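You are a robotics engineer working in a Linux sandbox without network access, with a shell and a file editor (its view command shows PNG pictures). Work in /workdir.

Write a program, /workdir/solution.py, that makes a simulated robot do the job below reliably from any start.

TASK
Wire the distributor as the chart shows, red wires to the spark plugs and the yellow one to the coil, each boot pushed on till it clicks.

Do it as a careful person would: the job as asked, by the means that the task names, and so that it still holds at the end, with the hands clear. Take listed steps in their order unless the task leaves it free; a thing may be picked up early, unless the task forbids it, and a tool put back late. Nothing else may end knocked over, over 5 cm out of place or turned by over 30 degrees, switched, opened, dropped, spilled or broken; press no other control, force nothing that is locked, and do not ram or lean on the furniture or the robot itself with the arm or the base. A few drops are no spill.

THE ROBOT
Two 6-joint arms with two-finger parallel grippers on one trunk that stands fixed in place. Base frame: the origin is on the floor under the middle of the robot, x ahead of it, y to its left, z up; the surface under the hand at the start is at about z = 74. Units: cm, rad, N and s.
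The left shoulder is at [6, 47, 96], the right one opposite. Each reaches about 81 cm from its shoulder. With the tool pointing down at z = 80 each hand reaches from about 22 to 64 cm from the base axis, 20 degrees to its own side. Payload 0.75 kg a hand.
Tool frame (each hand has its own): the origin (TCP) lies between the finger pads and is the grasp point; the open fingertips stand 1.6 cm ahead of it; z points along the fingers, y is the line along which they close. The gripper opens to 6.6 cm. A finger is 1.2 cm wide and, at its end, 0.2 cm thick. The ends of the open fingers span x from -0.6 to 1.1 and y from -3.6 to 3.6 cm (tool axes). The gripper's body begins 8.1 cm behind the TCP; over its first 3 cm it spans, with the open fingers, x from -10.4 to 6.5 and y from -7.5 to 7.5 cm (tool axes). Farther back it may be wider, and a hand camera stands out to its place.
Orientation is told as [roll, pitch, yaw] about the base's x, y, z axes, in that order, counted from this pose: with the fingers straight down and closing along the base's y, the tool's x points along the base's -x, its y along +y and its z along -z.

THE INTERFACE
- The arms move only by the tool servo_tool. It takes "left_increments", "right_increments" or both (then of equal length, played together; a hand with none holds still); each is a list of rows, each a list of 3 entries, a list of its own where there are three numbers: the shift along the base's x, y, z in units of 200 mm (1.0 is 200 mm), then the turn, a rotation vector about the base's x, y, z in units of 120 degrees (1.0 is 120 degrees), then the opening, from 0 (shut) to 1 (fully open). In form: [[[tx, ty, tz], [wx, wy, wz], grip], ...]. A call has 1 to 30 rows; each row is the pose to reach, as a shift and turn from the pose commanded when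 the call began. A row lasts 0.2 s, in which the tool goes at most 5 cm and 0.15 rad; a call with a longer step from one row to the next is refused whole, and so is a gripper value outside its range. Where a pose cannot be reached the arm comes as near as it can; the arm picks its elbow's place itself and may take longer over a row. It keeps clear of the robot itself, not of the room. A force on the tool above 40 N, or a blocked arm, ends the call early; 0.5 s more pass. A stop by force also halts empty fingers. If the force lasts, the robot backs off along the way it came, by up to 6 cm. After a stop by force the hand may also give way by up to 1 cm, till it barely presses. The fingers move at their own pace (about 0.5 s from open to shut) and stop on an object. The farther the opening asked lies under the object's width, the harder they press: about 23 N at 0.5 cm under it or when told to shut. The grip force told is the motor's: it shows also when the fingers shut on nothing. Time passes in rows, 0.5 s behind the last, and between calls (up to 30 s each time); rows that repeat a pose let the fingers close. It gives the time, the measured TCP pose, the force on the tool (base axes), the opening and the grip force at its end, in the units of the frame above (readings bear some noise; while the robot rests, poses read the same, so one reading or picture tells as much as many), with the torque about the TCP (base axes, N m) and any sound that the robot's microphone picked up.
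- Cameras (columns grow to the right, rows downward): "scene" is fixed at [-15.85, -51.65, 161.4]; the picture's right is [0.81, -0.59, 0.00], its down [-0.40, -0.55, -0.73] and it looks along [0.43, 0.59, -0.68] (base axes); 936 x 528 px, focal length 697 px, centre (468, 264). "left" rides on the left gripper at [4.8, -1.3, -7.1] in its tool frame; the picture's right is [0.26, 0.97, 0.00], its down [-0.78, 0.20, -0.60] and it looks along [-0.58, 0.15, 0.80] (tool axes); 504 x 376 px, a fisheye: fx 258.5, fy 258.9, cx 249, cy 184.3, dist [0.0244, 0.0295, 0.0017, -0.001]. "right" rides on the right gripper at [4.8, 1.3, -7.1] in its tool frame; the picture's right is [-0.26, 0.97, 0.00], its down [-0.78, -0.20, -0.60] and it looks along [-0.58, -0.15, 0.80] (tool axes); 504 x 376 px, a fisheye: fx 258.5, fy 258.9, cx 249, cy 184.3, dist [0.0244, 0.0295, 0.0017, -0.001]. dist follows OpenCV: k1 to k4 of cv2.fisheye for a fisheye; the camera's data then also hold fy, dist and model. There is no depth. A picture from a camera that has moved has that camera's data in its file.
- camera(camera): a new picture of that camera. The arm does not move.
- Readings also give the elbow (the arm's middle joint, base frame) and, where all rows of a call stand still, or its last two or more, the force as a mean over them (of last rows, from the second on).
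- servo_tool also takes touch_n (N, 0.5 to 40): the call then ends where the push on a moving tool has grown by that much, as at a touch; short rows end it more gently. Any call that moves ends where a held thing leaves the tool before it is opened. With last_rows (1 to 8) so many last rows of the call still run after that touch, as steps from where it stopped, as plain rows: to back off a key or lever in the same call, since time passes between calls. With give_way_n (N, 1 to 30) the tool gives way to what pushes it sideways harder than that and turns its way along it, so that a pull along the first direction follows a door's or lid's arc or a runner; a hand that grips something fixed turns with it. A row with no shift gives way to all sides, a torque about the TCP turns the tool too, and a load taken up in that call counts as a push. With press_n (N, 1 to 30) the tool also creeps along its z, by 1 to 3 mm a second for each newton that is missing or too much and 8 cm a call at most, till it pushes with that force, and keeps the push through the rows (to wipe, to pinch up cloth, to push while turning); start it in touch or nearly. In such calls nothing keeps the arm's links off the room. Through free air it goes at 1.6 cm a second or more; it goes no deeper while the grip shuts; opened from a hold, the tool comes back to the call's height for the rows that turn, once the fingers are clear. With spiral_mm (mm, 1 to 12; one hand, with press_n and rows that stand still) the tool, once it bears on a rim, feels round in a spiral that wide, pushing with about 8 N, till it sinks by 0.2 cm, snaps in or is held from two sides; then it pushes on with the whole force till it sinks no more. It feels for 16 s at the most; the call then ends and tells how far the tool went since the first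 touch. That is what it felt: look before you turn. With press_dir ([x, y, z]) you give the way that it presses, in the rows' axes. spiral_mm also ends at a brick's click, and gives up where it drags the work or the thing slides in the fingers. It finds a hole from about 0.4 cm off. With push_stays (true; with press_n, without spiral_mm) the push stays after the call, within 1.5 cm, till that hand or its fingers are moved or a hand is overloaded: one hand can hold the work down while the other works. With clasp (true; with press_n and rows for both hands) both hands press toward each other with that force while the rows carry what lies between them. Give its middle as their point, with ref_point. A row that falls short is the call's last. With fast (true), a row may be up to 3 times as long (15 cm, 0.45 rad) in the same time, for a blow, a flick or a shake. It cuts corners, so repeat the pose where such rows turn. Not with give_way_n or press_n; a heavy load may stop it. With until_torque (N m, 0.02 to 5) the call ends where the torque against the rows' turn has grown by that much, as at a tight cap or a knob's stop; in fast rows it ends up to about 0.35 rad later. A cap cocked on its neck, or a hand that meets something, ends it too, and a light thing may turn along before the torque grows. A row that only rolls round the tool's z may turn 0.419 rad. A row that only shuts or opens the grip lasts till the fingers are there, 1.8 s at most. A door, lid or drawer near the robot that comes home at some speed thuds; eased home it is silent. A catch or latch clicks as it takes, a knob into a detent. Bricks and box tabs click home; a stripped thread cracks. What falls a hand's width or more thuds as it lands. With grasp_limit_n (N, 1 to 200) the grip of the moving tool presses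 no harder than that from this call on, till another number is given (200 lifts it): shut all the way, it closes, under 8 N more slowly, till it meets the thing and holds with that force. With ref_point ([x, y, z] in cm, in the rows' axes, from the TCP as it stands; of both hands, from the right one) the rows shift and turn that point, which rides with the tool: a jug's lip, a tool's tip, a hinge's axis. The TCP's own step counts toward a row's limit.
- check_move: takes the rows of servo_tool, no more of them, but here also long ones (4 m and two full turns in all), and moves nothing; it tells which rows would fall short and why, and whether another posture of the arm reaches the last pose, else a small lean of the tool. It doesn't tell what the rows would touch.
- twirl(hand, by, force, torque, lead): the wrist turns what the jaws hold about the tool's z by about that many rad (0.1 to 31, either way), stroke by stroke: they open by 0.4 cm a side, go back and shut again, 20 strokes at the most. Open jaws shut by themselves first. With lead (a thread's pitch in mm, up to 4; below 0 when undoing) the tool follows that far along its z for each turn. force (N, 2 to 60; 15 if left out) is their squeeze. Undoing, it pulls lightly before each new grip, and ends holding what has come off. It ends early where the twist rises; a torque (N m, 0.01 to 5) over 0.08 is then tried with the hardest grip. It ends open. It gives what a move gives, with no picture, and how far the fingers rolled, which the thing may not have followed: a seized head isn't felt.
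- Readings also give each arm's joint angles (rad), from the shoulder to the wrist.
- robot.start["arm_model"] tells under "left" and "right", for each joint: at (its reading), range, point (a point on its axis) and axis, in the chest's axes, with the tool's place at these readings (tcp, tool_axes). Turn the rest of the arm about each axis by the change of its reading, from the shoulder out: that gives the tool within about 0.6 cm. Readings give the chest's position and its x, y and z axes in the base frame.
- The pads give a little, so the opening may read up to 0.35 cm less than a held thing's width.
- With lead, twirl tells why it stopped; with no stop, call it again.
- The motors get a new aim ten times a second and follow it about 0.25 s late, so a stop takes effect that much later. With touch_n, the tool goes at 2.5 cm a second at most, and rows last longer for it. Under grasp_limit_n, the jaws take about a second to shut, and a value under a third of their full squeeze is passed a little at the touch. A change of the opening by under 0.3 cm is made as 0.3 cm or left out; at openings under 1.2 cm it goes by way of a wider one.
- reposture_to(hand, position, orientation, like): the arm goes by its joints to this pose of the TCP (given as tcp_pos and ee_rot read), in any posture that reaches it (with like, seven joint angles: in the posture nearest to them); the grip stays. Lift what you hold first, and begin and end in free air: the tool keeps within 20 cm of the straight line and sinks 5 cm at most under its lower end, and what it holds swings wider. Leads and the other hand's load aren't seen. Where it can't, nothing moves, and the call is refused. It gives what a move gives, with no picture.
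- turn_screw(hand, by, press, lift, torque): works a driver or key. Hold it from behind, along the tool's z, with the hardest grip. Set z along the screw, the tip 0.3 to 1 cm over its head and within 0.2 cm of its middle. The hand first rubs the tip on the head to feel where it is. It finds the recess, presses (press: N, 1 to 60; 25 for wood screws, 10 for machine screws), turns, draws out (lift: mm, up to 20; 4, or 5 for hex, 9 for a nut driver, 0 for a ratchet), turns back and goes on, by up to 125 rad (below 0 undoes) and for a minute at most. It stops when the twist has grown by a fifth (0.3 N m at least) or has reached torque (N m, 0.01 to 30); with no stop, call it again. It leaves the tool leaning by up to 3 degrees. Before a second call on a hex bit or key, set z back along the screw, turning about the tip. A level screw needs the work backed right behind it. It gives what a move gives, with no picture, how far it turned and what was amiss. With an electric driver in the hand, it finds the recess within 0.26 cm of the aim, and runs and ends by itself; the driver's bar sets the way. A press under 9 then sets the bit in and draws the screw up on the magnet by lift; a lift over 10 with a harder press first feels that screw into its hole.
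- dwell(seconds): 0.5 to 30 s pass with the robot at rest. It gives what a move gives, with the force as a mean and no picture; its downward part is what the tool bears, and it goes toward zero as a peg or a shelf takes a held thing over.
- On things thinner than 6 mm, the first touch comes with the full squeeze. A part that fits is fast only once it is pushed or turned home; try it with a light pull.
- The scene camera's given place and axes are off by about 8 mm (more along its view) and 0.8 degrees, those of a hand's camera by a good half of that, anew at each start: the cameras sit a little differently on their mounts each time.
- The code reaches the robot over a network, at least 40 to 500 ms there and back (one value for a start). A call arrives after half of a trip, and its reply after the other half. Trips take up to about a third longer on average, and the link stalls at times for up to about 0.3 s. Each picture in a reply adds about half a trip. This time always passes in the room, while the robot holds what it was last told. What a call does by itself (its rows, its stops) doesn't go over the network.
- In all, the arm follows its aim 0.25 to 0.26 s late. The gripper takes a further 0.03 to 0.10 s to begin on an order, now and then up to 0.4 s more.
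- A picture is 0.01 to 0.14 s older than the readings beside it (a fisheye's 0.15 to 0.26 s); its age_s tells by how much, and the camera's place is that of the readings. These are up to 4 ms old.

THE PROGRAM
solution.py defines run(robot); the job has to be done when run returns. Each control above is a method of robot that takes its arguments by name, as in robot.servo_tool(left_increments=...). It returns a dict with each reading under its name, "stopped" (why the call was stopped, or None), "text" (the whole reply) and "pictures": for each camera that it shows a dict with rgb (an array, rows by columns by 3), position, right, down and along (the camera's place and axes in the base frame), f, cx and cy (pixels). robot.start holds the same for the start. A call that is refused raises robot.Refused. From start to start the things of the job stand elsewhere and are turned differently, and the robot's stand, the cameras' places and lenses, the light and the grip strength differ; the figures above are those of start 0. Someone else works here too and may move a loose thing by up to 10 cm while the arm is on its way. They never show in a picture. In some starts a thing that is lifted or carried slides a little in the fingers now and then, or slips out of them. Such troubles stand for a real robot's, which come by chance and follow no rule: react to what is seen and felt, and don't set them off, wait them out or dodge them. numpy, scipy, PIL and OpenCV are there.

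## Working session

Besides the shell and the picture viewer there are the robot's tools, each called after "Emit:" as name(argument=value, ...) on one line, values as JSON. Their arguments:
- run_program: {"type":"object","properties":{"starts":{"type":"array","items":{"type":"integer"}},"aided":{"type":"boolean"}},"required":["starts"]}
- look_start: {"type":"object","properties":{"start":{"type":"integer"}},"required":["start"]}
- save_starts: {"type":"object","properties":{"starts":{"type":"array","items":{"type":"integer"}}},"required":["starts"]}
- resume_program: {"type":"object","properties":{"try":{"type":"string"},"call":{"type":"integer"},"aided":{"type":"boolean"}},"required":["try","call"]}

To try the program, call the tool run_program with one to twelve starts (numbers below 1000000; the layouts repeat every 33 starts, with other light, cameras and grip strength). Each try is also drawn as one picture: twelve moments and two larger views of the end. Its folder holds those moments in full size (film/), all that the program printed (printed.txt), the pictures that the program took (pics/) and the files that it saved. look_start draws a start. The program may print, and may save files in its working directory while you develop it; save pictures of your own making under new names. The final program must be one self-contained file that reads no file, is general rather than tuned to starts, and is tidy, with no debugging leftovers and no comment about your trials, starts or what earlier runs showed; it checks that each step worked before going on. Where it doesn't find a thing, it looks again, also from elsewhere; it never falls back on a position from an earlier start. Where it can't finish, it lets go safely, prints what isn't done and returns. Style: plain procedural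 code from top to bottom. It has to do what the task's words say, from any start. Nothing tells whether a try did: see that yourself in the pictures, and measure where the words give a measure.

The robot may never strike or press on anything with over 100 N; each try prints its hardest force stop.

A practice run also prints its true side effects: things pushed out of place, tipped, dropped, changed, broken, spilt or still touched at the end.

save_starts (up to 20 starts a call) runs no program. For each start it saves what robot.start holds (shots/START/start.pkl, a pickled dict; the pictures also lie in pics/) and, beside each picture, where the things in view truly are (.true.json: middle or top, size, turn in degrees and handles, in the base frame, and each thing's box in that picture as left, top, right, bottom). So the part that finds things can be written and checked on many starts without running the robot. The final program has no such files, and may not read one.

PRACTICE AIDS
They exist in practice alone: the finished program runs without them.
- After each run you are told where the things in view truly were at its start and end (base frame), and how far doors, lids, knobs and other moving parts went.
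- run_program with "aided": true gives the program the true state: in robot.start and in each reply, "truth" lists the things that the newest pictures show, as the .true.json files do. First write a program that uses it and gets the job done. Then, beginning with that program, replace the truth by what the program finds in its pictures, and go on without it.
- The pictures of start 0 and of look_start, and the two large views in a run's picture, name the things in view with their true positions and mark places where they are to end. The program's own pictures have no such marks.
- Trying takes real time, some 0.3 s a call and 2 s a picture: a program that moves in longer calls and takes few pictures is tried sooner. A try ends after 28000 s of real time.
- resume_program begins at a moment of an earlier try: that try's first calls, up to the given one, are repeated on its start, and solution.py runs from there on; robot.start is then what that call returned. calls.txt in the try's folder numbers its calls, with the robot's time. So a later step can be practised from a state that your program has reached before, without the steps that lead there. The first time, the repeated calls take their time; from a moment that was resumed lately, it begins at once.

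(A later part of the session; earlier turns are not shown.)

Emit:
run_program(starts=[350,351,352,353,354,355,356,357,358,359,360,361], aided=true)

```text
start 350: the program ran to its end; ended at 651 s after 332 calls; force stops 0; side effects: none; picture: runs/042_start350/film.png
truly, at the start (base frame, cm): red plug wire middle [40.1, 35.3, 74.4]; red boot middle [25.7, 30.9, 74.9], turned -82.0 degrees; red boot middle [55.2, 34.8, 74.9], turned -82.0 degrees; red plug wire middle [41.7, 43.3, 74.4]; red boot middle [26.9, 40.5, 74.9], turned -89.0 degrees; red boot middle [56.7, 41.2, 74.9], turned -89.0 degrees; red plug wire middle [44.5, 51.0, 74.4]; red boot middle [29.4, 51.3, 74.9], turned -100.0 degrees; red boot middle [58.7, 45.9, 74.9], turned -100.0 degrees; red plug wire middle [47.4, -15.7, 74.4]; red boot middle [32.6, -12.9, 74.9], turned -91.0 degrees; red boot middle [62.4, -13.5, 74.9], turned -91.0 degrees; yellow coil wire middle [42.9, -21.0, 74.4]; yellow boot middle [28.4, -16.7, 74.9], turned -97.0 degrees; yellow boot middle [57.9, -20.5, 74.9], turned -97.0 degrees
truly, at the end (base frame, cm): red plug wire middle [39.7, 12.9, 93.4]; red boot middle [33.9, 7.4, 86.9], turned -76.0 degrees; red boot middle [47.7, 14.0, 85.5], turned -23.0 degrees; red plug wire middle [43.7, 9.6, 94.5]; red boot middle [39.1, 12.6, 86.9], turned -177.0 degrees; red boot middle [47.8, 6.0, 85.5], turned -10.0 degrees; red plug wire middle [39.7, 19.1, 93.3]; red boot middle [33.9, 12.6, 86.9], turned -81.0 degrees; red boot middle [47.7, 22.0, 85.5], turned -11.0 degrees; red plug wire middle [43.4, 2.2, 94.4]; red boot middle [39.1, 7.4, 86.9], turned -70.0 degrees; red boot middle [47.7, -2.0, 85.5], turned 124.0 degrees; yellow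 coil wire middle [35.7, 3.9, 96.2]; yellow boot middle [36.5, 10.0, 88.1], turned -85.0 degrees; yellow boot middle [36.0, -2.5, 87.9], turned 116.0 degrees

start 351: the program ran to its end; ended at 645 s after 338 calls; force stops 0; side effects: none; picture: runs/042_start351/film.png
truly, at the start (base frame, cm): red plug wire middle [39.8, 25.4, 74.4]; red boot middle [25.3, 21.2, 74.9], turned -83.0 degrees; red boot middle [54.9, 24.9, 74.9], turned -83.0 degrees; red plug wire middle [50.1, 28.7, 75.1]; red boot middle [35.4, 32.0, 74.9], turned -111.0 degrees; red boot middle [63.1, 21.3, 74.9], turned -111.0 degrees; red plug wire middle [46.9, 42.6, 74.4]; red boot middle [32.9, 37.0, 74.9], turned -77.0 degrees; red boot middle [62.0, 43.6, 74.9], turned -77.0 degrees; red plug wire middle [46.9, -25.1, 74.4]; red boot middle [32.0, -22.3, 74.9], turned -91.0 degrees; red boot middle [61.8, -23.0, 74.9], turned -91.0 degrees; yellow coil wire middle [43.4, -34.1, 74.4]; yellow boot middle [28.3, -33.4, 74.9], turned -83.0 degrees; yellow boot middle [57.9, -29.9, 74.9], turned -83.0 degrees
truly, at the end (base frame, cm): red plug wire middle [39.8, 2.7, 93.5]; red boot middle [33.9, -2.6, 86.9], turned -76.0 degrees; red boot middle [47.7, 4.0, 85.5], turned -19.0 degrees; red plug wire middle [44.0, -0.6, 94.5]; red boot middle [39.1, 2.6, 86.9], turned 112.0 degrees; red boot middle [47.8, -4.0, 85.6], turned -42.0 degrees; red plug wire middle [39.7, 9.1, 93.3]; red boot middle [33.9, 2.6, 86.9], turned -80.0 degrees; red boot middle [47.7, 12.0, 85.5], turned -14.0 degrees; red plug wire middle [42.7, -8.2, 94.2]; red boot middle [39.0, -2.5, 86.9], turned -61.0 degrees; red boot middle [47.7, -12.0, 85.5], turned 163.0 degrees; yellow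 coil wire middle [37.3, -5.3, 96.0]; yellow boot middle [36.4, 0.1, 88.2], turned -42.0 degrees; yellow boot middle [36.0, -12.5, 87.9], turned 125.0 degrees

start 352: the program ran to its end; ended at 711 s after 348 calls; force stops 0; side effects: none; picture: runs/042_start352/film.png
truly, at the start (base frame, cm): red plug wire middle [53.3, 30.8, 74.4]; red boot middle [38.3, 30.0, 74.9], turned -96.0 degrees; red boot middle [67.9, 26.8, 74.9], turned -96.0 degrees; red plug wire middle [46.5, 36.5, 74.4]; red boot middle [31.6, 34.0, 74.9], turned -89.0 degrees; red boot middle [61.4, 34.2, 74.9], turned -90.0 degrees; red plug wire middle [49.1, 47.7, 74.4]; red boot middle [35.3, 41.5, 74.9], turned -75.0 degrees; red boot middle [64.1, 49.3, 74.9], turned -75.0 degrees; red plug wire middle [56.1, -18.9, 74.4]; red boot middle [41.1, -16.8, 74.9], turned -88.0 degrees; red boot middle [70.9, -15.9, 74.9], turned -88.0 degrees; yellow coil wire middle [55.7, -31.2, 74.4]; yellow boot middle [41.0, -27.9, 74.9], turned -94.0 degrees; yellow boot middle [70.7, -29.7, 74.9], turned -93.0 degrees
truly, at the end (base frame, cm): red plug wire middle [44.7, 7.7, 93.4]; red boot middle [38.9, 2.4, 86.9], turned -70.0 degrees; red boot middle [52.7, 9.0, 85.5], turned -9.0 degrees; red plug wire middle [47.1, 2.1, 94.0]; red boot middle [44.1, 7.6, 86.9], turned 104.0 degrees; red boot middle [52.8, 1.0, 85.5], turned -2.0 degrees; red plug wire middle [44.6, 14.1, 93.3]; red boot middle [38.9, 7.6, 86.9], turned -65.0 degrees; red boot middle [52.7, 17.0, 85.5], turned -15.0 degrees; red plug wire middle [47.2, -3.7, 94.1]; red boot middle [44.1, 2.5, 86.9], turned -88.0 degrees; red boot middle [52.6, -7.2, 85.6], turned 142.0 degrees; yellow coil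 wire middle [39.4, -1.2, 95.8]; yellow boot middle [41.5, 5.0, 88.1], turned -129.0 degrees; yellow boot middle [41.0, -7.5, 87.9], turned 125.0 degrees

start 353: the program ran to its end; ended at 673 s after 362 calls; force stops 0; side effects: none; picture: runs/042_start353/film.png
truly, at the start (base frame, cm): red plug wire middle [37.6, 30.8, 74.4]; red boot middle [22.7, 28.4, 74.9], turned -90.0 degrees; red boot middle [52.5, 28.5, 74.9], turned -90.0 degrees; red plug wire middle [37.1, 37.3, 74.4]; red boot middle [22.1, 35.7, 74.9], turned -93.0 degrees; red boot middle [51.9, 34.0, 74.9], turned -93.0 degrees; red plug wire middle [37.6, 45.7, 74.4]; red boot middle [23.3, 41.2, 74.9], turned -82.0 degrees; red boot middle [52.7, 45.5, 74.9], turned -82.0 degrees; red plug wire middle [44.4, -18.3, 74.4]; red boot middle [29.6, -14.0, 74.9], turned -92.0 degrees; red boot middle [59.7, -19.8, 74.9], turned -108.0 degrees; yellow coil wire middle [49.4, -19.2, 75.0]; yellow boot middle [39.1, -30.5, 74.9], turned 127.0 degrees; yellow boot middle [62.3, -11.1, 74.9], turned 133.0 degrees
truly, at the end (base frame, cm): red plug wire middle [38.2, 3.9, 94.6]; red boot middle [34.1, 7.7, 86.9], turned 98.0 degrees; red boot middle [42.7, 0.9, 85.5], turned -82.0 degrees; red plug wire middle [36.5, 5.9, 93.9]; red boot middle [28.9, 2.4, 86.9], turned -85.0 degrees; red boot middle [42.7, 9.0, 85.5], turned 97.0 degrees; red plug wire middle [35.9, 12.9, 93.7]; red boot middle [28.9, 7.6, 86.9], turned -85.0 degrees; red boot middle [42.7, 17.1, 85.5], turned 83.0 degrees; red plug wire middle [39.2, -0.7, 94.1]; red boot middle [34.1, 2.4, 86.9], turned 5.0 degrees; red boot middle [42.8, -7.0, 85.5], turned 156.0 degrees; yellow coil wire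 middle [32.1, -1.0, 96.0]; yellow boot middle [31.0, -7.5, 87.9], turned 128.0 degrees; yellow boot middle [31.5, 5.0, 88.1], turned -31.0 degrees; wiring chart middle [68.3, 40.6, 87.3], turned -87.0 degrees

start 354: the program ran to its end; ended at 675 s after 347 calls; force stops 0; side effects: none; picture: runs/042_start354/film.png
truly, at the start (base frame, cm): red plug wire middle [36.7, 35.4, 74.4]; red boot middle [21.7, 34.1, 74.9], turned -94.0 degrees; red boot middle [51.4, 31.8, 74.9], turned -94.0 degrees; red plug wire middle [39.0, 40.9, 74.4]; red boot middle [24.0, 39.6, 74.9], turned -94.0 degrees; red boot middle [53.7, 37.4, 74.9], turned -94.0 degrees; red plug wire middle [40.4, 46.6, 74.4]; red boot middle [25.6, 43.6, 74.9], turned -88.0 degrees; red boot middle [55.4, 44.8, 74.9], turned -88.0 degrees; red plug wire middle [37.8, -17.1, 74.4]; red boot middle [23.1, -13.6, 74.9], turned -94.0 degrees; red boot middle [52.9, -15.7, 74.9], turned -94.0 degrees; yellow coil wire middle [41.2, -22.8, 74.4]; yellow boot middle [26.5, -19.4, 74.9], turned -94.0 degrees; yellow boot middle [56.2, -21.2, 74.9], turned -94.0 degrees; wiring chart middle [70.6, 48.1, 87.3], turned -87.0 degrees
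truly, at the end (base frame, cm): red plug wire middle [37.7, 8.6, 94.4]; red boot middle [42.8, 6.0, 85.5], turned -54.0 degrees; red boot middle [34.1, 12.6, 86.9], turned 88.0 degrees; red plug wire middle [35.6, 11.5, 93.8]; red boot middle [28.9, 7.4, 86.9], turned -77.0 degrees; red boot middle [42.7, 14.0, 85.5], turned 79.0 degrees; red plug wire middle [35.6, 18.1, 93.6]; red boot middle [28.9, 12.6, 86.9], turned -77.0 degrees; red boot middle [42.7, 22.1, 85.5], turned 77.0 degrees; red plug wire middle [37.7, 1.5, 94.2]; red boot middle [34.1, 7.5, 86.9], turned -69.0 degrees; red boot middle [42.7, -2.2, 85.6], turned 142.0 degrees; yellow coil wire middle [31.3, 3.4, 96.2]; yellow boot middle [31.5, 10.0, 88.1], turned -94.0 degrees; yellow boot middle [31.0, -2.5, 87.9], turned 96.0 degrees; wiring chart middle [70.6, 48.1, 87.3], turned -87.0 degrees

start 355: the program ran to its end; ended at 716 s after 341 calls; force stops 0; side effects: none; picture: runs/042_start355/film.png
truly, at the start (base frame, cm): red plug wire middle [43.9, 39.7, 74.4]; red boot middle [29.2, 36.4, 74.9], turned -86.0 degrees; red boot middle [58.9, 38.2, 74.9], turned -86.0 degrees; red plug wire middle [41.2, 46.7, 74.4]; red boot middle [26.4, 43.8, 74.9], turned -88.0 degrees; red boot middle [56.2, 44.8, 74.9], turned -88.0 degrees; red plug wire middle [44.4, 53.4, 74.4]; red boot middle [29.4, 52.1, 74.9], turned -94.0 degrees; red boot middle [59.1, 49.9, 74.9], turned -94.0 degrees; red plug wire middle [49.6, -12.1, 74.4]; red boot middle [34.5, -10.5, 74.9], turned -87.0 degrees; red boot middle [64.3, -8.8, 74.9], turned -87.0 degrees; yellow coil wire middle [44.2, -18.3, 74.4]; yellow boot middle [29.0, -18.8, 74.9], turned -78.0 degrees; yellow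 boot middle [58.6, -13.5, 74.9], turned -82.0 degrees
truly, at the end (base frame, cm): red plug wire middle [43.3, 14.1, 94.6]; red boot middle [47.7, 11.0, 85.5], turned -37.0 degrees; red boot middle [39.1, 17.6, 86.9], turned 127.0 degrees; red plug wire middle [40.0, 23.5, 93.7]; red boot middle [33.9, 17.6, 87.0], turned -127.0 degrees; red boot middle [47.7, 26.9, 85.6], turned -28.0 degrees; red plug wire middle [40.6, 16.6, 93.8]; red boot middle [33.9, 12.4, 86.9], turned -67.0 degrees; red boot middle [47.7, 19.0, 85.5], turned 84.0 degrees; red plug wire middle [44.0, 7.3, 94.4]; red boot middle [39.1, 12.4, 86.9], turned -64.0 degrees; red boot middle [47.7, 2.9, 85.5], turned 120.0 degrees; yellow coil wire middle [37.5, 9.6, 96.0]; yellow boot middle [36.5, 15.0, 88.1], turned -45.0 degrees; yellow boot middle [36.0, 2.5, 87.9], turned 124.0 degrees; booster middle [35.5, -77.5, 75.8], turned -20.0 degrees

start 356: the program ran to its end; ended at 735 s after 343 calls; force stops 0; side effects: none; picture: runs/042_start356/film.png
truly, at the start (base frame, cm): red plug wire middle [37.9, 34.3, 74.4]; red boot middle [22.8, 33.3, 74.9], turned -95.0 degrees; red boot middle [52.5, 30.5, 74.9], turned -95.0 degrees; red plug wire middle [37.5, 41.3, 74.4]; red boot middle [22.4, 41.0, 74.9], turned -98.0 degrees; red boot middle [51.9, 36.9, 74.9], turned -98.0 degrees; red plug wire middle [35.8, 48.8, 74.4]; red boot middle [20.8, 50.2, 74.9], turned -104.0 degrees; red boot middle [49.6, 42.7, 74.9], turned -104.0 degrees; red plug wire middle [46.8, -17.6, 74.4]; red boot middle [32.9, -11.5, 74.9], turned -104.0 degrees; red boot middle [61.8, -18.8, 74.9], turned -104.0 degrees; yellow coil wire middle [35.2, -22.1, 74.4]; yellow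 boot middle [21.2, -16.6, 74.9], turned -102.0 degrees; yellow boot middle [50.3, -22.9, 74.9], turned -102.0 degrees; wiring chart middle [70.2, 37.5, 87.3], turned -87.0 degrees
truly, at the end (base frame, cm): red plug wire middle [38.4, 9.6, 94.6]; red boot middle [42.7, 6.0, 85.5], turned -49.0 degrees; red boot middle [34.1, 12.7, 86.9], turned 118.0 degrees; red plug wire middle [36.1, 11.6, 93.9]; red boot middle [28.9, 7.4, 86.9], turned -80.0 degrees; red boot middle [42.7, 14.2, 85.6], turned 90.0 degrees; red plug wire middle [35.8, 17.8, 93.7]; red boot middle [28.9, 12.6, 86.9], turned -86.0 degrees; red boot middle [42.7, 22.0, 85.5], turned 73.0 degrees; red plug wire middle [37.2, 1.6, 94.0]; red boot middle [34.1, 7.4, 86.9], turned -92.0 degrees; red boot middle [42.7, -2.0, 85.5], turned 148.0 degrees; yellow coil wire middle [32.2, 3.5, 96.1]; yellow boot middle [31.5, 10.0, 88.1], turned -84.0 degrees; yellow boot middle [31.0, -2.5, 87.9], turned 88.0 degrees

start 357: the program ran to its end; ended at 696 s after 349 calls; force stops 0; side effects: none; picture: runs/042_start357/film.png
truly, at the start (base frame, cm): red plug wire middle [40.1, 33.4, 74.4]; red boot middle [26.0, 28.1, 74.9], turned -79.0 degrees; red boot middle [55.2, 33.9, 74.9], turned -79.0 degrees; red plug wire middle [39.7, 41.3, 74.4]; red boot middle [24.7, 39.2, 74.9], turned -91.0 degrees; red boot middle [54.5, 38.6, 74.9], turned -91.0 degrees; red plug wire middle [42.4, 50.9, 74.4]; red boot middle [27.4, 52.0, 74.9], turned -103.0 degrees; red boot middle [56.4, 45.1, 74.9], turned -103.0 degrees; red plug wire middle [41.9, -16.9, 74.4]; red boot middle [27.0, -14.2, 74.9], turned -91.0 degrees; red boot middle [56.8, -14.6, 74.9], turned -91.0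 degrees; yellow coil wire middle [56.7, -23.1, 74.4]; yellow boot middle [41.9, -26.0, 74.9], turned -70.0 degrees; yellow boot middle [69.8, -15.6, 74.9], turned -70.0 degrees
truly, at the end (base frame, cm): red plug wire middle [43.4, 8.9, 94.5]; red boot middle [39.1, 12.7, 86.9], turned 105.0 degrees; red boot middle [47.7, 6.0, 85.5], turned -81.0 degrees; red plug wire middle [40.7, 11.5, 93.8]; red boot middle [33.9, 7.4, 86.9], turned -66.0 degrees; red boot middle [47.7, 14.0, 85.5], turned 93.0 degrees; red plug wire middle [40.1, 18.8, 93.5]; red boot middle [33.9, 12.6, 87.0], turned -130.0 degrees; red boot middle [47.7, 22.0, 85.5], turned -34.0 degrees; red plug wire middle [43.2, 2.3, 94.3]; red boot middle [39.1, 7.4, 86.9], turned -28.0 degrees; red boot middle [47.8, -2.0, 85.5], turned 173.0 degrees; yellow coil wire middle [36.4, 3.4, 96.2]; yellow boot middle [36.5, 10.0, 88.1], turned -93.0 degrees; yellow boot middle [36.0, -2.5, 87.9], turned 92.0 degrees

start 358: the program ran to its end; ended at 700 s after 345 calls; force stops 0; side effects: none; picture: runs/042_start358/film.png
truly, at the start (base frame, cm): red plug wire middle [34.3, 23.4, 74.4]; red boot middle [20.2, 18.2, 74.9], turned -79.0 degrees; red boot middle [49.4, 23.9, 74.9], turned -79.0 degrees; red plug wire middle [37.2, 32.2, 74.4]; red boot middle [22.3, 29.7, 74.9], turned -89.0 degrees; red boot middle [52.1, 29.9, 74.9], turned -90.0 degrees; red plug wire middle [36.1, 41.0, 74.4]; red boot middle [21.8, 36.0, 74.9], turned -80.0 degrees; red boot middle [51.2, 41.3, 74.9], turned -80.0 degrees; red plug wire middle [44.5, -25.9, 74.8]; red boot middle [30.1, -21.9, 74.9], turned -97.0 degrees; red boot middle [59.7, -25.7, 74.9], turned -97.0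 degrees; yellow coil wire middle [36.8, -31.2, 74.4]; yellow boot middle [21.7, -30.3, 74.9], turned -84.0 degrees; yellow boot middle [51.4, -27.3, 74.9], turned -84.0 degrees
truly, at the end (base frame, cm): red plug wire middle [35.1, 2.6, 93.6]; red boot middle [29.0, -2.6, 86.9], turned -84.0 degrees; red boot middle [42.7, 3.9, 85.5], turned -21.0 degrees; red plug wire middle [36.7, -2.4, 94.0]; red boot middle [42.7, -4.1, 85.5], turned -16.0 degrees; red boot middle [34.1, 2.6, 86.9], turned 53.0 degrees; red plug wire middle [35.0, 8.8, 93.5]; red boot middle [29.0, 2.6, 86.9], turned -76.0 degrees; red boot middle [42.8, 11.9, 85.6], turned -8.0 degrees; red plug wire middle [38.9, -8.5, 94.1]; red boot middle [34.1, -2.6, 86.9], turned -52.0 degrees; red boot middle [42.7, -12.2, 85.6], turned 121.0 degrees; yellow coil wire middle [30.6, -6.4, 96.2]; yellow boot middle [31.5, 0.0, 88.1], turned -112.0 degrees; yellow boot middle [31.0, -12.5, 87.9], turned 93.0 degrees

start 359: the program ran to its end; ended at 655 s after 356 calls; force stops 0; side effects: none; picture: runs/042_start359/film.png
truly, at the start (base frame, cm): red plug wire middle [44.7, 23.7, 74.4]; red boot middle [29.9, 20.7, 74.9], turned -88.0 degrees; red boot middle [59.7, 21.8, 74.9], turned -88.0 degrees; red plug wire middle [44.5, 31.0, 74.4]; red boot middle [29.7, 28.2, 74.9], turned -88.0 degrees; red boot middle [59.5, 29.1, 74.9], turned -88.0 degrees; red plug wire middle [45.6, 40.5, 74.4]; red boot middle [32.2, 33.6, 74.9], turned -72.0 degrees; red boot middle [60.6, 42.8, 74.9], turned -72.0 degrees; red plug wire middle [45.2, -26.0, 74.4]; red boot middle [30.2, -27.1, 74.9], turned -77.0 degrees; red boot middle [58.8, -19.6, 74.9], turned -72.0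 degrees; yellow coil wire middle [43.5, -24.3, 74.9]; yellow boot middle [30.5, -16.0, 74.9], turned -110.0 degrees; yellow boot middle [57.8, -29.8, 74.9], turned -125.0 degrees
truly, at the end (base frame, cm): red plug wire middle [45.0, 2.7, 93.5]; red boot middle [38.9, -2.6, 86.9], turned -87.0 degrees; red boot middle [52.7, 4.0, 85.5], turned -20.0 degrees; red plug wire middle [46.9, -2.5, 94.0]; red boot middle [52.7, -4.0, 85.5], turned 35.0 degrees; red boot middle [44.1, 2.7, 86.9], turned 35.0 degrees; red plug wire middle [44.5, 9.2, 93.2]; red boot middle [38.9, 2.6, 86.9], turned -53.0 degrees; red boot middle [52.7, 12.0, 85.5], turned -22.0 degrees; red plug wire middle [47.9, -8.2, 94.3]; red boot middle [44.1, -2.6, 86.9], turned -63.0 degrees; red boot middle [52.7, -12.1, 85.5], turned 147.0 degrees; yellow coil wire middle [40.0, -6.4, 96.1]; yellow boot middle [41.0, -12.5, 87.9], turned 106.0 degrees; yellow boot middle [41.5, 0.1, 88.1], turned -85.0 degrees

start 360: the program ran to its end; ended at 794 s after 347 calls; force stops 0; side effects: none; picture: runs/042_start360/film.png
truly, at the start (base frame, cm): red plug wire middle [39.5, 35.4, 74.4]; red boot middle [24.9, 32.0, 74.9], turned -86.0 degrees; red boot middle [54.6, 34.1, 74.9], turned -86.0 degrees; red plug wire middle [40.4, 40.3, 74.4]; red boot middle [25.6, 37.2, 74.9], turned -88.0 degrees; red boot middle [55.4, 38.5, 74.9], turned -88.0 degrees; red plug wire middle [42.0, 46.6, 74.4]; red boot middle [27.5, 42.3, 74.9], turned -83.0 degrees; red boot middle [57.0, 46.1, 74.9], turned -83.0 degrees; red plug wire middle [43.4, -15.3, 74.4]; red boot middle [28.3, -14.4, 74.9], turned -84.0 degrees; red boot middle [58.0, -11.3, 74.9], turned -84.0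 degrees; yellow coil wire middle [46.9, -24.7, 74.4]; yellow boot middle [33.0, -18.9, 74.9], turned -103.0 degrees; yellow boot middle [62.0, -25.7, 74.9], turned -103.0 degrees; wiring chart middle [74.0, 38.5, 87.3], turned -89.0 degrees
truly, at the end (base frame, cm): red plug wire middle [40.0, 12.7, 93.5]; red boot middle [33.9, 7.4, 86.9], turned -90.0 degrees; red boot middle [47.7, 14.0, 85.5], turned -12.0 degrees; red plug wire middle [41.9, 7.3, 93.8]; red boot middle [39.1, 12.7, 86.9], turned 84.0 degrees; red boot middle [47.8, 6.0, 85.6], turned 10.0 degrees; red plug wire middle [39.8, 19.5, 93.3]; red boot middle [34.0, 12.7, 87.0], turned -71.0 degrees; red boot middle [47.7, 22.0, 85.5], turned -34.0 degrees; red plug wire middle [43.3, 1.9, 94.3]; red boot middle [39.1, 7.4, 86.9], turned -69.0 degrees; red boot middle [47.7, -2.1, 85.6], turned 127.0 degrees; yellow coil wire middle [36.0, 4.4, 96.2]; yellow boot middle [36.3, 10.1, 88.2], turned -59.0 degrees; yellow boot middle [36.0, -2.5, 87.9], turned 122.0 degrees

start 361: the program ran to its end; ended at 743 s after 390 calls; force stops 0; side effects: none; picture: runs/042_start361/film.png
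truly, at the start (base frame, cm): red plug wire middle [46.8, 25.4, 74.4]; red boot middle [31.8, 23.6, 74.9], turned -92.0 degrees; red boot middle [61.6, 22.4, 74.9], turned -92.0 degrees; red plug wire middle [47.1, 31.8, 74.4]; red boot middle [32.0, 31.1, 74.9], turned -96.0 degrees; red boot middle [61.6, 27.8, 74.9], turned -97.0 degrees; red plug wire middle [47.1, 42.8, 74.4]; red boot middle [32.0, 43.0, 74.9], turned -100.0 degrees; red boot middle [61.3, 37.9, 74.9], turned -100.0 degrees; red plug wire middle [53.1, -24.7, 74.4]; red boot middle [38.0, -23.5, 74.9], turned -85.0 degrees; red boot middle [67.7, -21.0, 74.9], turned -85.0 degrees; yellow coil wire middle [48.1, -35.7, 74.4]; yellow boot middle [33.1, -34.4, 74.9], turned -85.0 degrees; yellow boot middle [62.8, -32.1, 74.9], turned -85.0 degrees
truly, at the end (base frame, cm): red plug wire middle [44.5, 3.0, 93.3]; red boot middle [38.9, -2.6, 86.9], turned -51.0 degrees; red boot middle [52.7, 4.0, 85.5], turned -29.0 degrees; red plug wire middle [46.6, -2.4, 93.9]; red boot middle [52.7, -4.0, 85.5], turned 17.0 degrees; red boot middle [44.1, 2.7, 86.9], turned 23.0 degrees; red plug wire middle [44.5, 9.3, 93.2]; red boot middle [38.9, 2.6, 86.9], turned -67.0 degrees; red boot middle [52.7, 12.0, 85.5], turned -14.0 degrees; red plug wire middle [47.9, -8.2, 94.3]; red boot middle [44.1, -2.5, 86.9], turned -67.0 degrees; red boot middle [52.7, -12.0, 85.5], turned 142.0 degrees; yellow coil wire middle [40.3, -6.1, 96.1]; yellow boot middle [41.5, 0.0, 88.1], turned -101.0 degrees; yellow boot middle [41.0, -12.5, 87.9], turned 112.0 degrees
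```

```bash
cd /workdir && cp -r src src_v11 && ./st.sh 042 | sort -n; awk 'length>120 && !/# dev$/ {print FILENAME": "FNR}' src/*.py; cat build.py; cat src/p1.py
```

```text
350 P3 T3 T4 P4 K C T2 P2 T1 P1 | 332
351 T3 P3 T4 P4 K C T2 P2 T1 P1 | 338
352 P3 T3 T4 P4 K C T2 P2 T1 P1 | 348
353 T3 P3 aside P4 T4 K C T2 P2 T1 P1 | 362
354 P3 T3 T4 P4 C K T2 P2 T1 P1 | 347
355 P3 T3 T4 P4 K C T2 P2 P1 T1 | 341
356 P3 T3 T4 P4 C K T2 P2 T1 P1 | 343
357 T3 P3 P4 T4 C K T2 P2 P1 T1 | 349
358 T3 P3 T4 P4 C K T2 P2 T1 P1 | 345
359 T3 P3 T4[t@225] P4 C K T2!lost[@541] T2 P2 T1 P1 | 356
360 P3 T3 T4 P4 K C T2 P2 T1 P1 | 347
361 T3 P3 T4 P4 K C T2!lost[@531] T2 P2 P1![R@728] T1 P1 | 390
import sys,glob,re
# build.py dev [extra files] | final
mode=sys.argv[1]
src=''.join(open(f).read() for f in sorted(glob.glob('/workdir/src/p[0-9].py')))
if mode=='final':
    src=''.join(l for l in src.splitlines(True) if not l.rstrip().endswith('# dev'))
else:
    src+='\n'+open('/workdir/dev/hooks.py').read()+''.join(open(f).read() for f in sys.argv[2:])
open('/workdir/solution.py','w').write(src); compile(src,'solution.py','exec')
"""Wires the distributor: four red plug wires and the yellow coil wire.

A wire is picked off the table by one boot, which is pushed onto one of the
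wire's two posts till it clicks.  The other boot then hangs in the air; it is
taken there and pushed onto the other post.  A wire that can't be gripped well
where it lies is moved first, and a first end is seated anew if the second
hangs out of reach.  The outline of the engine in the hand cameras calibrates
the arms and guides each boot onto its post.

Units are cm and rad.  A pose is a 4 x 4 matrix.  A boot's frame has its origin
in the mouth, z toward the cable and x to the side to which the cable falls.
The engine's frame has its origin on the table under the distributor, x toward
the plugs and y toward plug 1.
"""
from itertools import product

import cv2
import numpy as np
from scipy.spatial.transform import Rotation

cv2.setNumThreads(1)

# The wiring chart: colour, tower, where that wire goes, and on which side to look for a wire first.
WIRES = [("red", "tower 3", "plug 3", "left"), ("red", "tower 4", "plug 4", "right"),
         ("yellow", "centre tower", "coil", "right"), ("red", "tower 2", "plug 2", "left"),
         ("red", "tower 1", "plug 1", "left")]

# ------------------------------------------------------------------ geometry

UP = np.array([0.0, 0.0, 1.0])


def length(v):
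    return np.linalg.norm(v, axis=-1)


def unit(v):
    return v / (length(v)[..., None] + 1e-12)


def wrap(angle):
    return (angle + np.pi) % (2 * np.pi) - np.pi


def heading_of(v):
    return np.arctan2(v[..., 1], v[..., 0])


def level(angle):
    return np.stack([np.cos(angle), np.sin(angle), 0 * angle], -1)


def about(axis, angle):
    """Rotation matrices about the x, y or z axis (0, 1, 2)."""
    j, k = (axis + 1) % 3, (axis + 2) % 3
    R = np.zeros(np.shape(angle) + (3, 3))
    R[..., axis, axis] = 1
    R[..., j, j] = R[..., k, k] = np.cos(angle)
    R[..., k, j] = np.sin(angle)
    R[..., j, k] = -np.sin(angle)
    return R


def pose(R, p):
    T = np.zeros(np.broadcast_shapes(np.shape(R)[:-2], np.shape(p)[:-1]) + (4, 4))
    T[..., :3, :3], T[..., :3, 3], T[..., 3, 3] = R, p, 1
    return T


def shift(v):
    return pose(np.eye(3), v)


def invert(T):
    return np.linalg.inv(T)


def place(T, points):
    return points @ np.swapaxes(T[..., :3, :3], -1, -2) + T[..., None, :3, 3]


def nudge(v):
    """The pose for a rotation vector followed by a shift (six numbers)."""
    v = np.array(v, float)
    return pose(Rotation.from_rotvec(v[..., :3]).as_matrix(), v[..., 3:])


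def nudge_of(T):
    return np.concatenate([Rotation.from_matrix(T[..., :3, :3]).as_rotvec(), T[..., :3, 3]], -1)


def boot_pose(middle, axis, bow=(0.36, 0.48, 0.8)):
    axis = unit(axis)
    side = unit(np.cross(axis, bow))
    return pose(np.stack([np.cross(side, axis), side, axis], -1), middle - BOOT_LENGTH / 2 * axis)


def middle_of(boot):
    return boot[..., :3, 3] + BOOT_LENGTH / 2 * boot[..., :3, 2]


def tool_axes(heading, pitch):
    """Fingers swung from straight down toward the heading, the camera below them."""
    return about(2, np.asarray(heading)) @ about(1, np.pi - np.asarray(pitch))


# ---------------------------------------------------------------------- arms

HANDS = ("left", "right")
SIDE = {"left": 1, "right": -1}
JOINTS = [0, 1, 3, 4, 5, 6]
SENSE = {"left": np.array([-1, 1, 1, -1, 1, -1]), "right": np.ones(6)}
UPPER_ARM, FOREARM, HAND, ARM_BEND = 30.585, 30.0, 19.98, 0.1961
JOINT_LOW = np.array([-2.0, -1.6, 0.42, -2.9, 0.2, -2.95])
JOINT_HIGH = np.array([2.0, 1.16, 2.95, 2.9, 2.12, 2.95])
STIFFNESS = 100 * np.array([200, 200, 300, 150, 150, 150])  # N cm/rad
FRICTION = 1e-3 * np.array([2.1, 5.7, 5.8, 0.9, 3.0, 2.2])
SAG = 1e-3 * np.array([0, 0.48, 0.19, 0.78, 0.38, 0])  # for each cm of lever
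LOAD_FRICTION = 1e-3 * np.array([0, 0.27, 0.02, 0.28, 0.03, 0])


def forward(arm, joints):
    a = np.moveaxis(joints, -1, 0)
    upper = about(2, a[0]) @ about(1, a[1] + ARM_BEND)
    fore = about(2, a[0]) @ about(1, a[1] + a[2])
    R = fore @ about(2, a[3]) @ about(1, a[4]) @ about(2, a[5])
    return pose(R, arm["shoulder"] + UPPER_ARM * upper[..., 2] + FOREARM * fore[..., 2] + HAND * R[..., 2])


def inverse(arm, T):
    """Joint angles with the elbow up and the wrist bent forward."""
    wrist = T[..., :3, 3] - HAND * T[..., :3, 2] - arm["shoulder"]
    out, far, azimuth = length(wrist[..., :2]), length(wrist), heading_of(wrist)
    cosine = (UPPER_ARM ** 2 + far ** 2 - FOREARM ** 2) / (2 * UPPER_ARM * far)
    upper = np.arctan2(out, wrist[..., 2]) - np.arccos(np.clip(cosine, -1, 1))
    fore = np.arctan2(out - UPPER_ARM * np.sin(upper), wrist[..., 2] - UPPER_ARM * np.cos(upper))
    W = about(1, -fore) @ about(2, -azimuth) @ T[..., :3, :3]
    return np.stack([azimuth, upper - ARM_BEND, fore - upper + ARM_BEND, heading_of(W[..., 2]),
                     np.arccos(np.clip(W[..., 2, 2], -1, 1)), np.arctan2(W[..., 2, 1], -W[..., 2, 0])], -1)


def joint_room(joints):
    return np.minimum(joints - JOINT_LOW, JOINT_HIGH - joints).min(-1)


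def levers(arm, joints, depth):
    """How fast a point on the tool's axis rises as each joint turns."""
    heights = (forward(arm, joints + 1e-4 * np.eye(7, 6)) @ [0, 0, depth, 1])[:, 2]
    return (heights[:6] - heights[6]) / 1e-4


def slack(arm, joints):
    """Where weight and friction leave each joint against its command, going forward and going back."""
    lever = levers(arm, joints, -HAND / 2)
    return -SAG * lever + np.outer([-1, 1], FRICTION + LOAD_FRICTION * np.abs(lever))


def eased(arm):
    """The commanded joint angles with which the arm stays where it is and presses on nothing."""
    return arm["joints"] - slack(arm, arm["joints"]).mean(0)


def pressing(arm, force):
    """The change of the commanded joint angles with which the tool presses down that much harder."""
    return -force * levers(arm, arm["joints"], 0) / STIFFNESS


# -------------------------------------------------------------------- shapes

TABLE = 74.0
FINGER = np.array([(-7.0, 2.8, 3.4), (-4.0, 2.05, 2.1), (-1.0, 1.3, 1.0), (1.6, 0.6, 0.25)])  # z, half width, thickness
BOOT_LENGTH = 4.2
BOOT_PROFILE = [(0.0, 0.8), (0.12, 0.9), (2.8, 0.88), (3.5, 0.56), (BOOT_LENGTH, 0.47)]
POSTS = {
    "tower 1": (-2.6, 2.6, 10.8), "tower 2": (-2.6, -2.6, 10.8),
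    "tower 3": (2.6, 2.6, 10.8), "tower 4": (2.6, -2.6, 10.8),
    "centre tower": (0.0, 0.0, 12.0), "coil": (-0.5, -12.5, 11.75),
    "plug 1": (11.18, 12.0, 9.4), "plug 2": (11.18, 4.0, 9.4),
    "plug 3": (11.18, -4.0, 9.4), "plug 4": (11.18, -12.0, 9.4),
}
# log brightness, log red/green and log blue/green of each material; then their spreads
LOOKS = {
    "none": (0, 0, 0, 9, 9, 9),
    "table": (0, 0, 0, 0.5, 0.1, 0.1),
    "wood": (-0.1, 0.27, -0.4, 0.5, 0.1, 0.17),
    "metal": (0, 0.02, -0.03, 0.6, 0.1, 0.12),
    "black": (-1.4, 0, 0, 0.45, 0.18, 0.18),
    "blue": (-0.3, -0.5, 0.5, 0.5, 0.22, 0.2),
    "white": (0.45, 0.02, -0.06, 0.35, 0.1, 0.12),
    "maroon": (-0.5, 0.65, -0.1, 0.5, 0.25, 0.13),
    "brass": (0, 0.22, -0.8, 0.6, 0.17, 0.4),
    "steel": (-0.1, 0, 0, 0.6, 0.13, 0.15),
    "rubber": (-0.3, 0.7, -0.7, 0.8, 0.7, 0.7),
}
MATERIALS = list(LOOKS)
LOOK = np.array(list(LOOKS.values()), np.float32)


def shape_of(cones, boxes=()):
    """Cones are (start, end, radius, radius, material), boxes (low, high, material)."""
    start, end, r0, r1 = (np.array([c[k] for c in cones], float) for k in range(4))
    low, high = (np.array([b[k] for b in boxes], float).reshape(-1, 3) for k in range(2))
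    return {"start": start, "axis": unit(end - start), "long": length(end - start), "r0": r0, "r1": r1,
            "low": low, "high": high,
            "material": np.array([MATERIALS.index(part[-1]) for part in [*cones, *boxes]])}


def column(x, y, profile, material):
    return [((x, y, z0), (x, y, z1), r0, r1, material) for (z0, r0), (z1, r1) in zip(profile, profile[1:])]


def peg(x, y, z0, z1, radius, material):
    return column(x, y, [(z0, radius), (z1, radius)], material)


def engine_shape():
    boxes = [((-6.15, -17.87, 0), (21.34, 17.87, 1.95), "wood"),
             ((8.37, -16.6, 1.95), (20.83, 16.6, 7.83), "metal"),
             ((14.64, -16.25, 7.83), (20.55, 16.25, 8.42), "black"),
             ((15.95, -14.72, 8.42), (19.37, 14.72, 11.9), "blue"),
             ((14.95, -14.72, 8.72), (20.37, 14.72, 10.9), "blue"),
             ((15.95, -15.72, 8.72), (19.37, 15.72, 10.9), "blue"),
             ((-4.28, -0.1, 10.04), (-2.65, 1.53, 10.06), "white")]
    cones = [((0, 5.85, 5.1), (0, 7.0, 5.1), 1.71, 1.71, "brass")]
    for x, y in ((15.95, -14.72), (19.37, 14.72)):
        cones += [((x, -14.72, 10.9), (x, 14.72, 10.9), 1, 1, "blue"),
                  ((15.95, y, 10.9), (19.37, y, 10.9), 1, 1, "blue")]
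        cones += peg(x, y, 8.72, 10.9, 1, "blue") + peg(x, -y, 8.72, 10.9, 1, "blue")
    cones += peg(17.7, 8.03, 11.9, 12.63, 1.57, "black")
    cones += column(0, 0, [(1.95, 2), (5, 2), (5.01, 3.3), (7, 4.8)], "steel")
    cones += column(0, 0, [(7, 4.95), (7.8, 4.98), (10.04, 4.62)], "maroon")
    cones += peg(-0.5, -12.5, 1.95, 9.93, 2.66, "black") + peg(-0.5, -12.5, 2.93, 4.8, 2.76, "steel")
    cones += peg(-0.5, -12.5, 9.93, 10.35, 2.46, "maroon")
    for name, (x, y, z) in POSTS.items():
        plug = name.startswith("plug")
        cones += peg(x, y, 7.83, z, 0.81, "steel") if plug else peg(x, y, 10.04, z, 0.87, "maroon")
        cones += column(x, y, [(z, 0.52), (z + 1.05, 0.52), (z + 1.48, 0.27)], "white" if plug else "maroon")
        cones += peg(x, y, z + 1.48, z + 2, 0.27, "brass")
        if plug:
            boxes.append(((9.23, y + 1.55, 7.83), (11.36, y + 3.69, 7.85), "white"))
            cones.append(((8.34, y, 4.62), (8.37, y, 4.62), 1.46, 1.46, "black"))
    return shape_of(cones, boxes)


ENGINE = engine_shape()
BOOT = shape_of(column(0, 0, BOOT_PROFILE, "rubber"))
```

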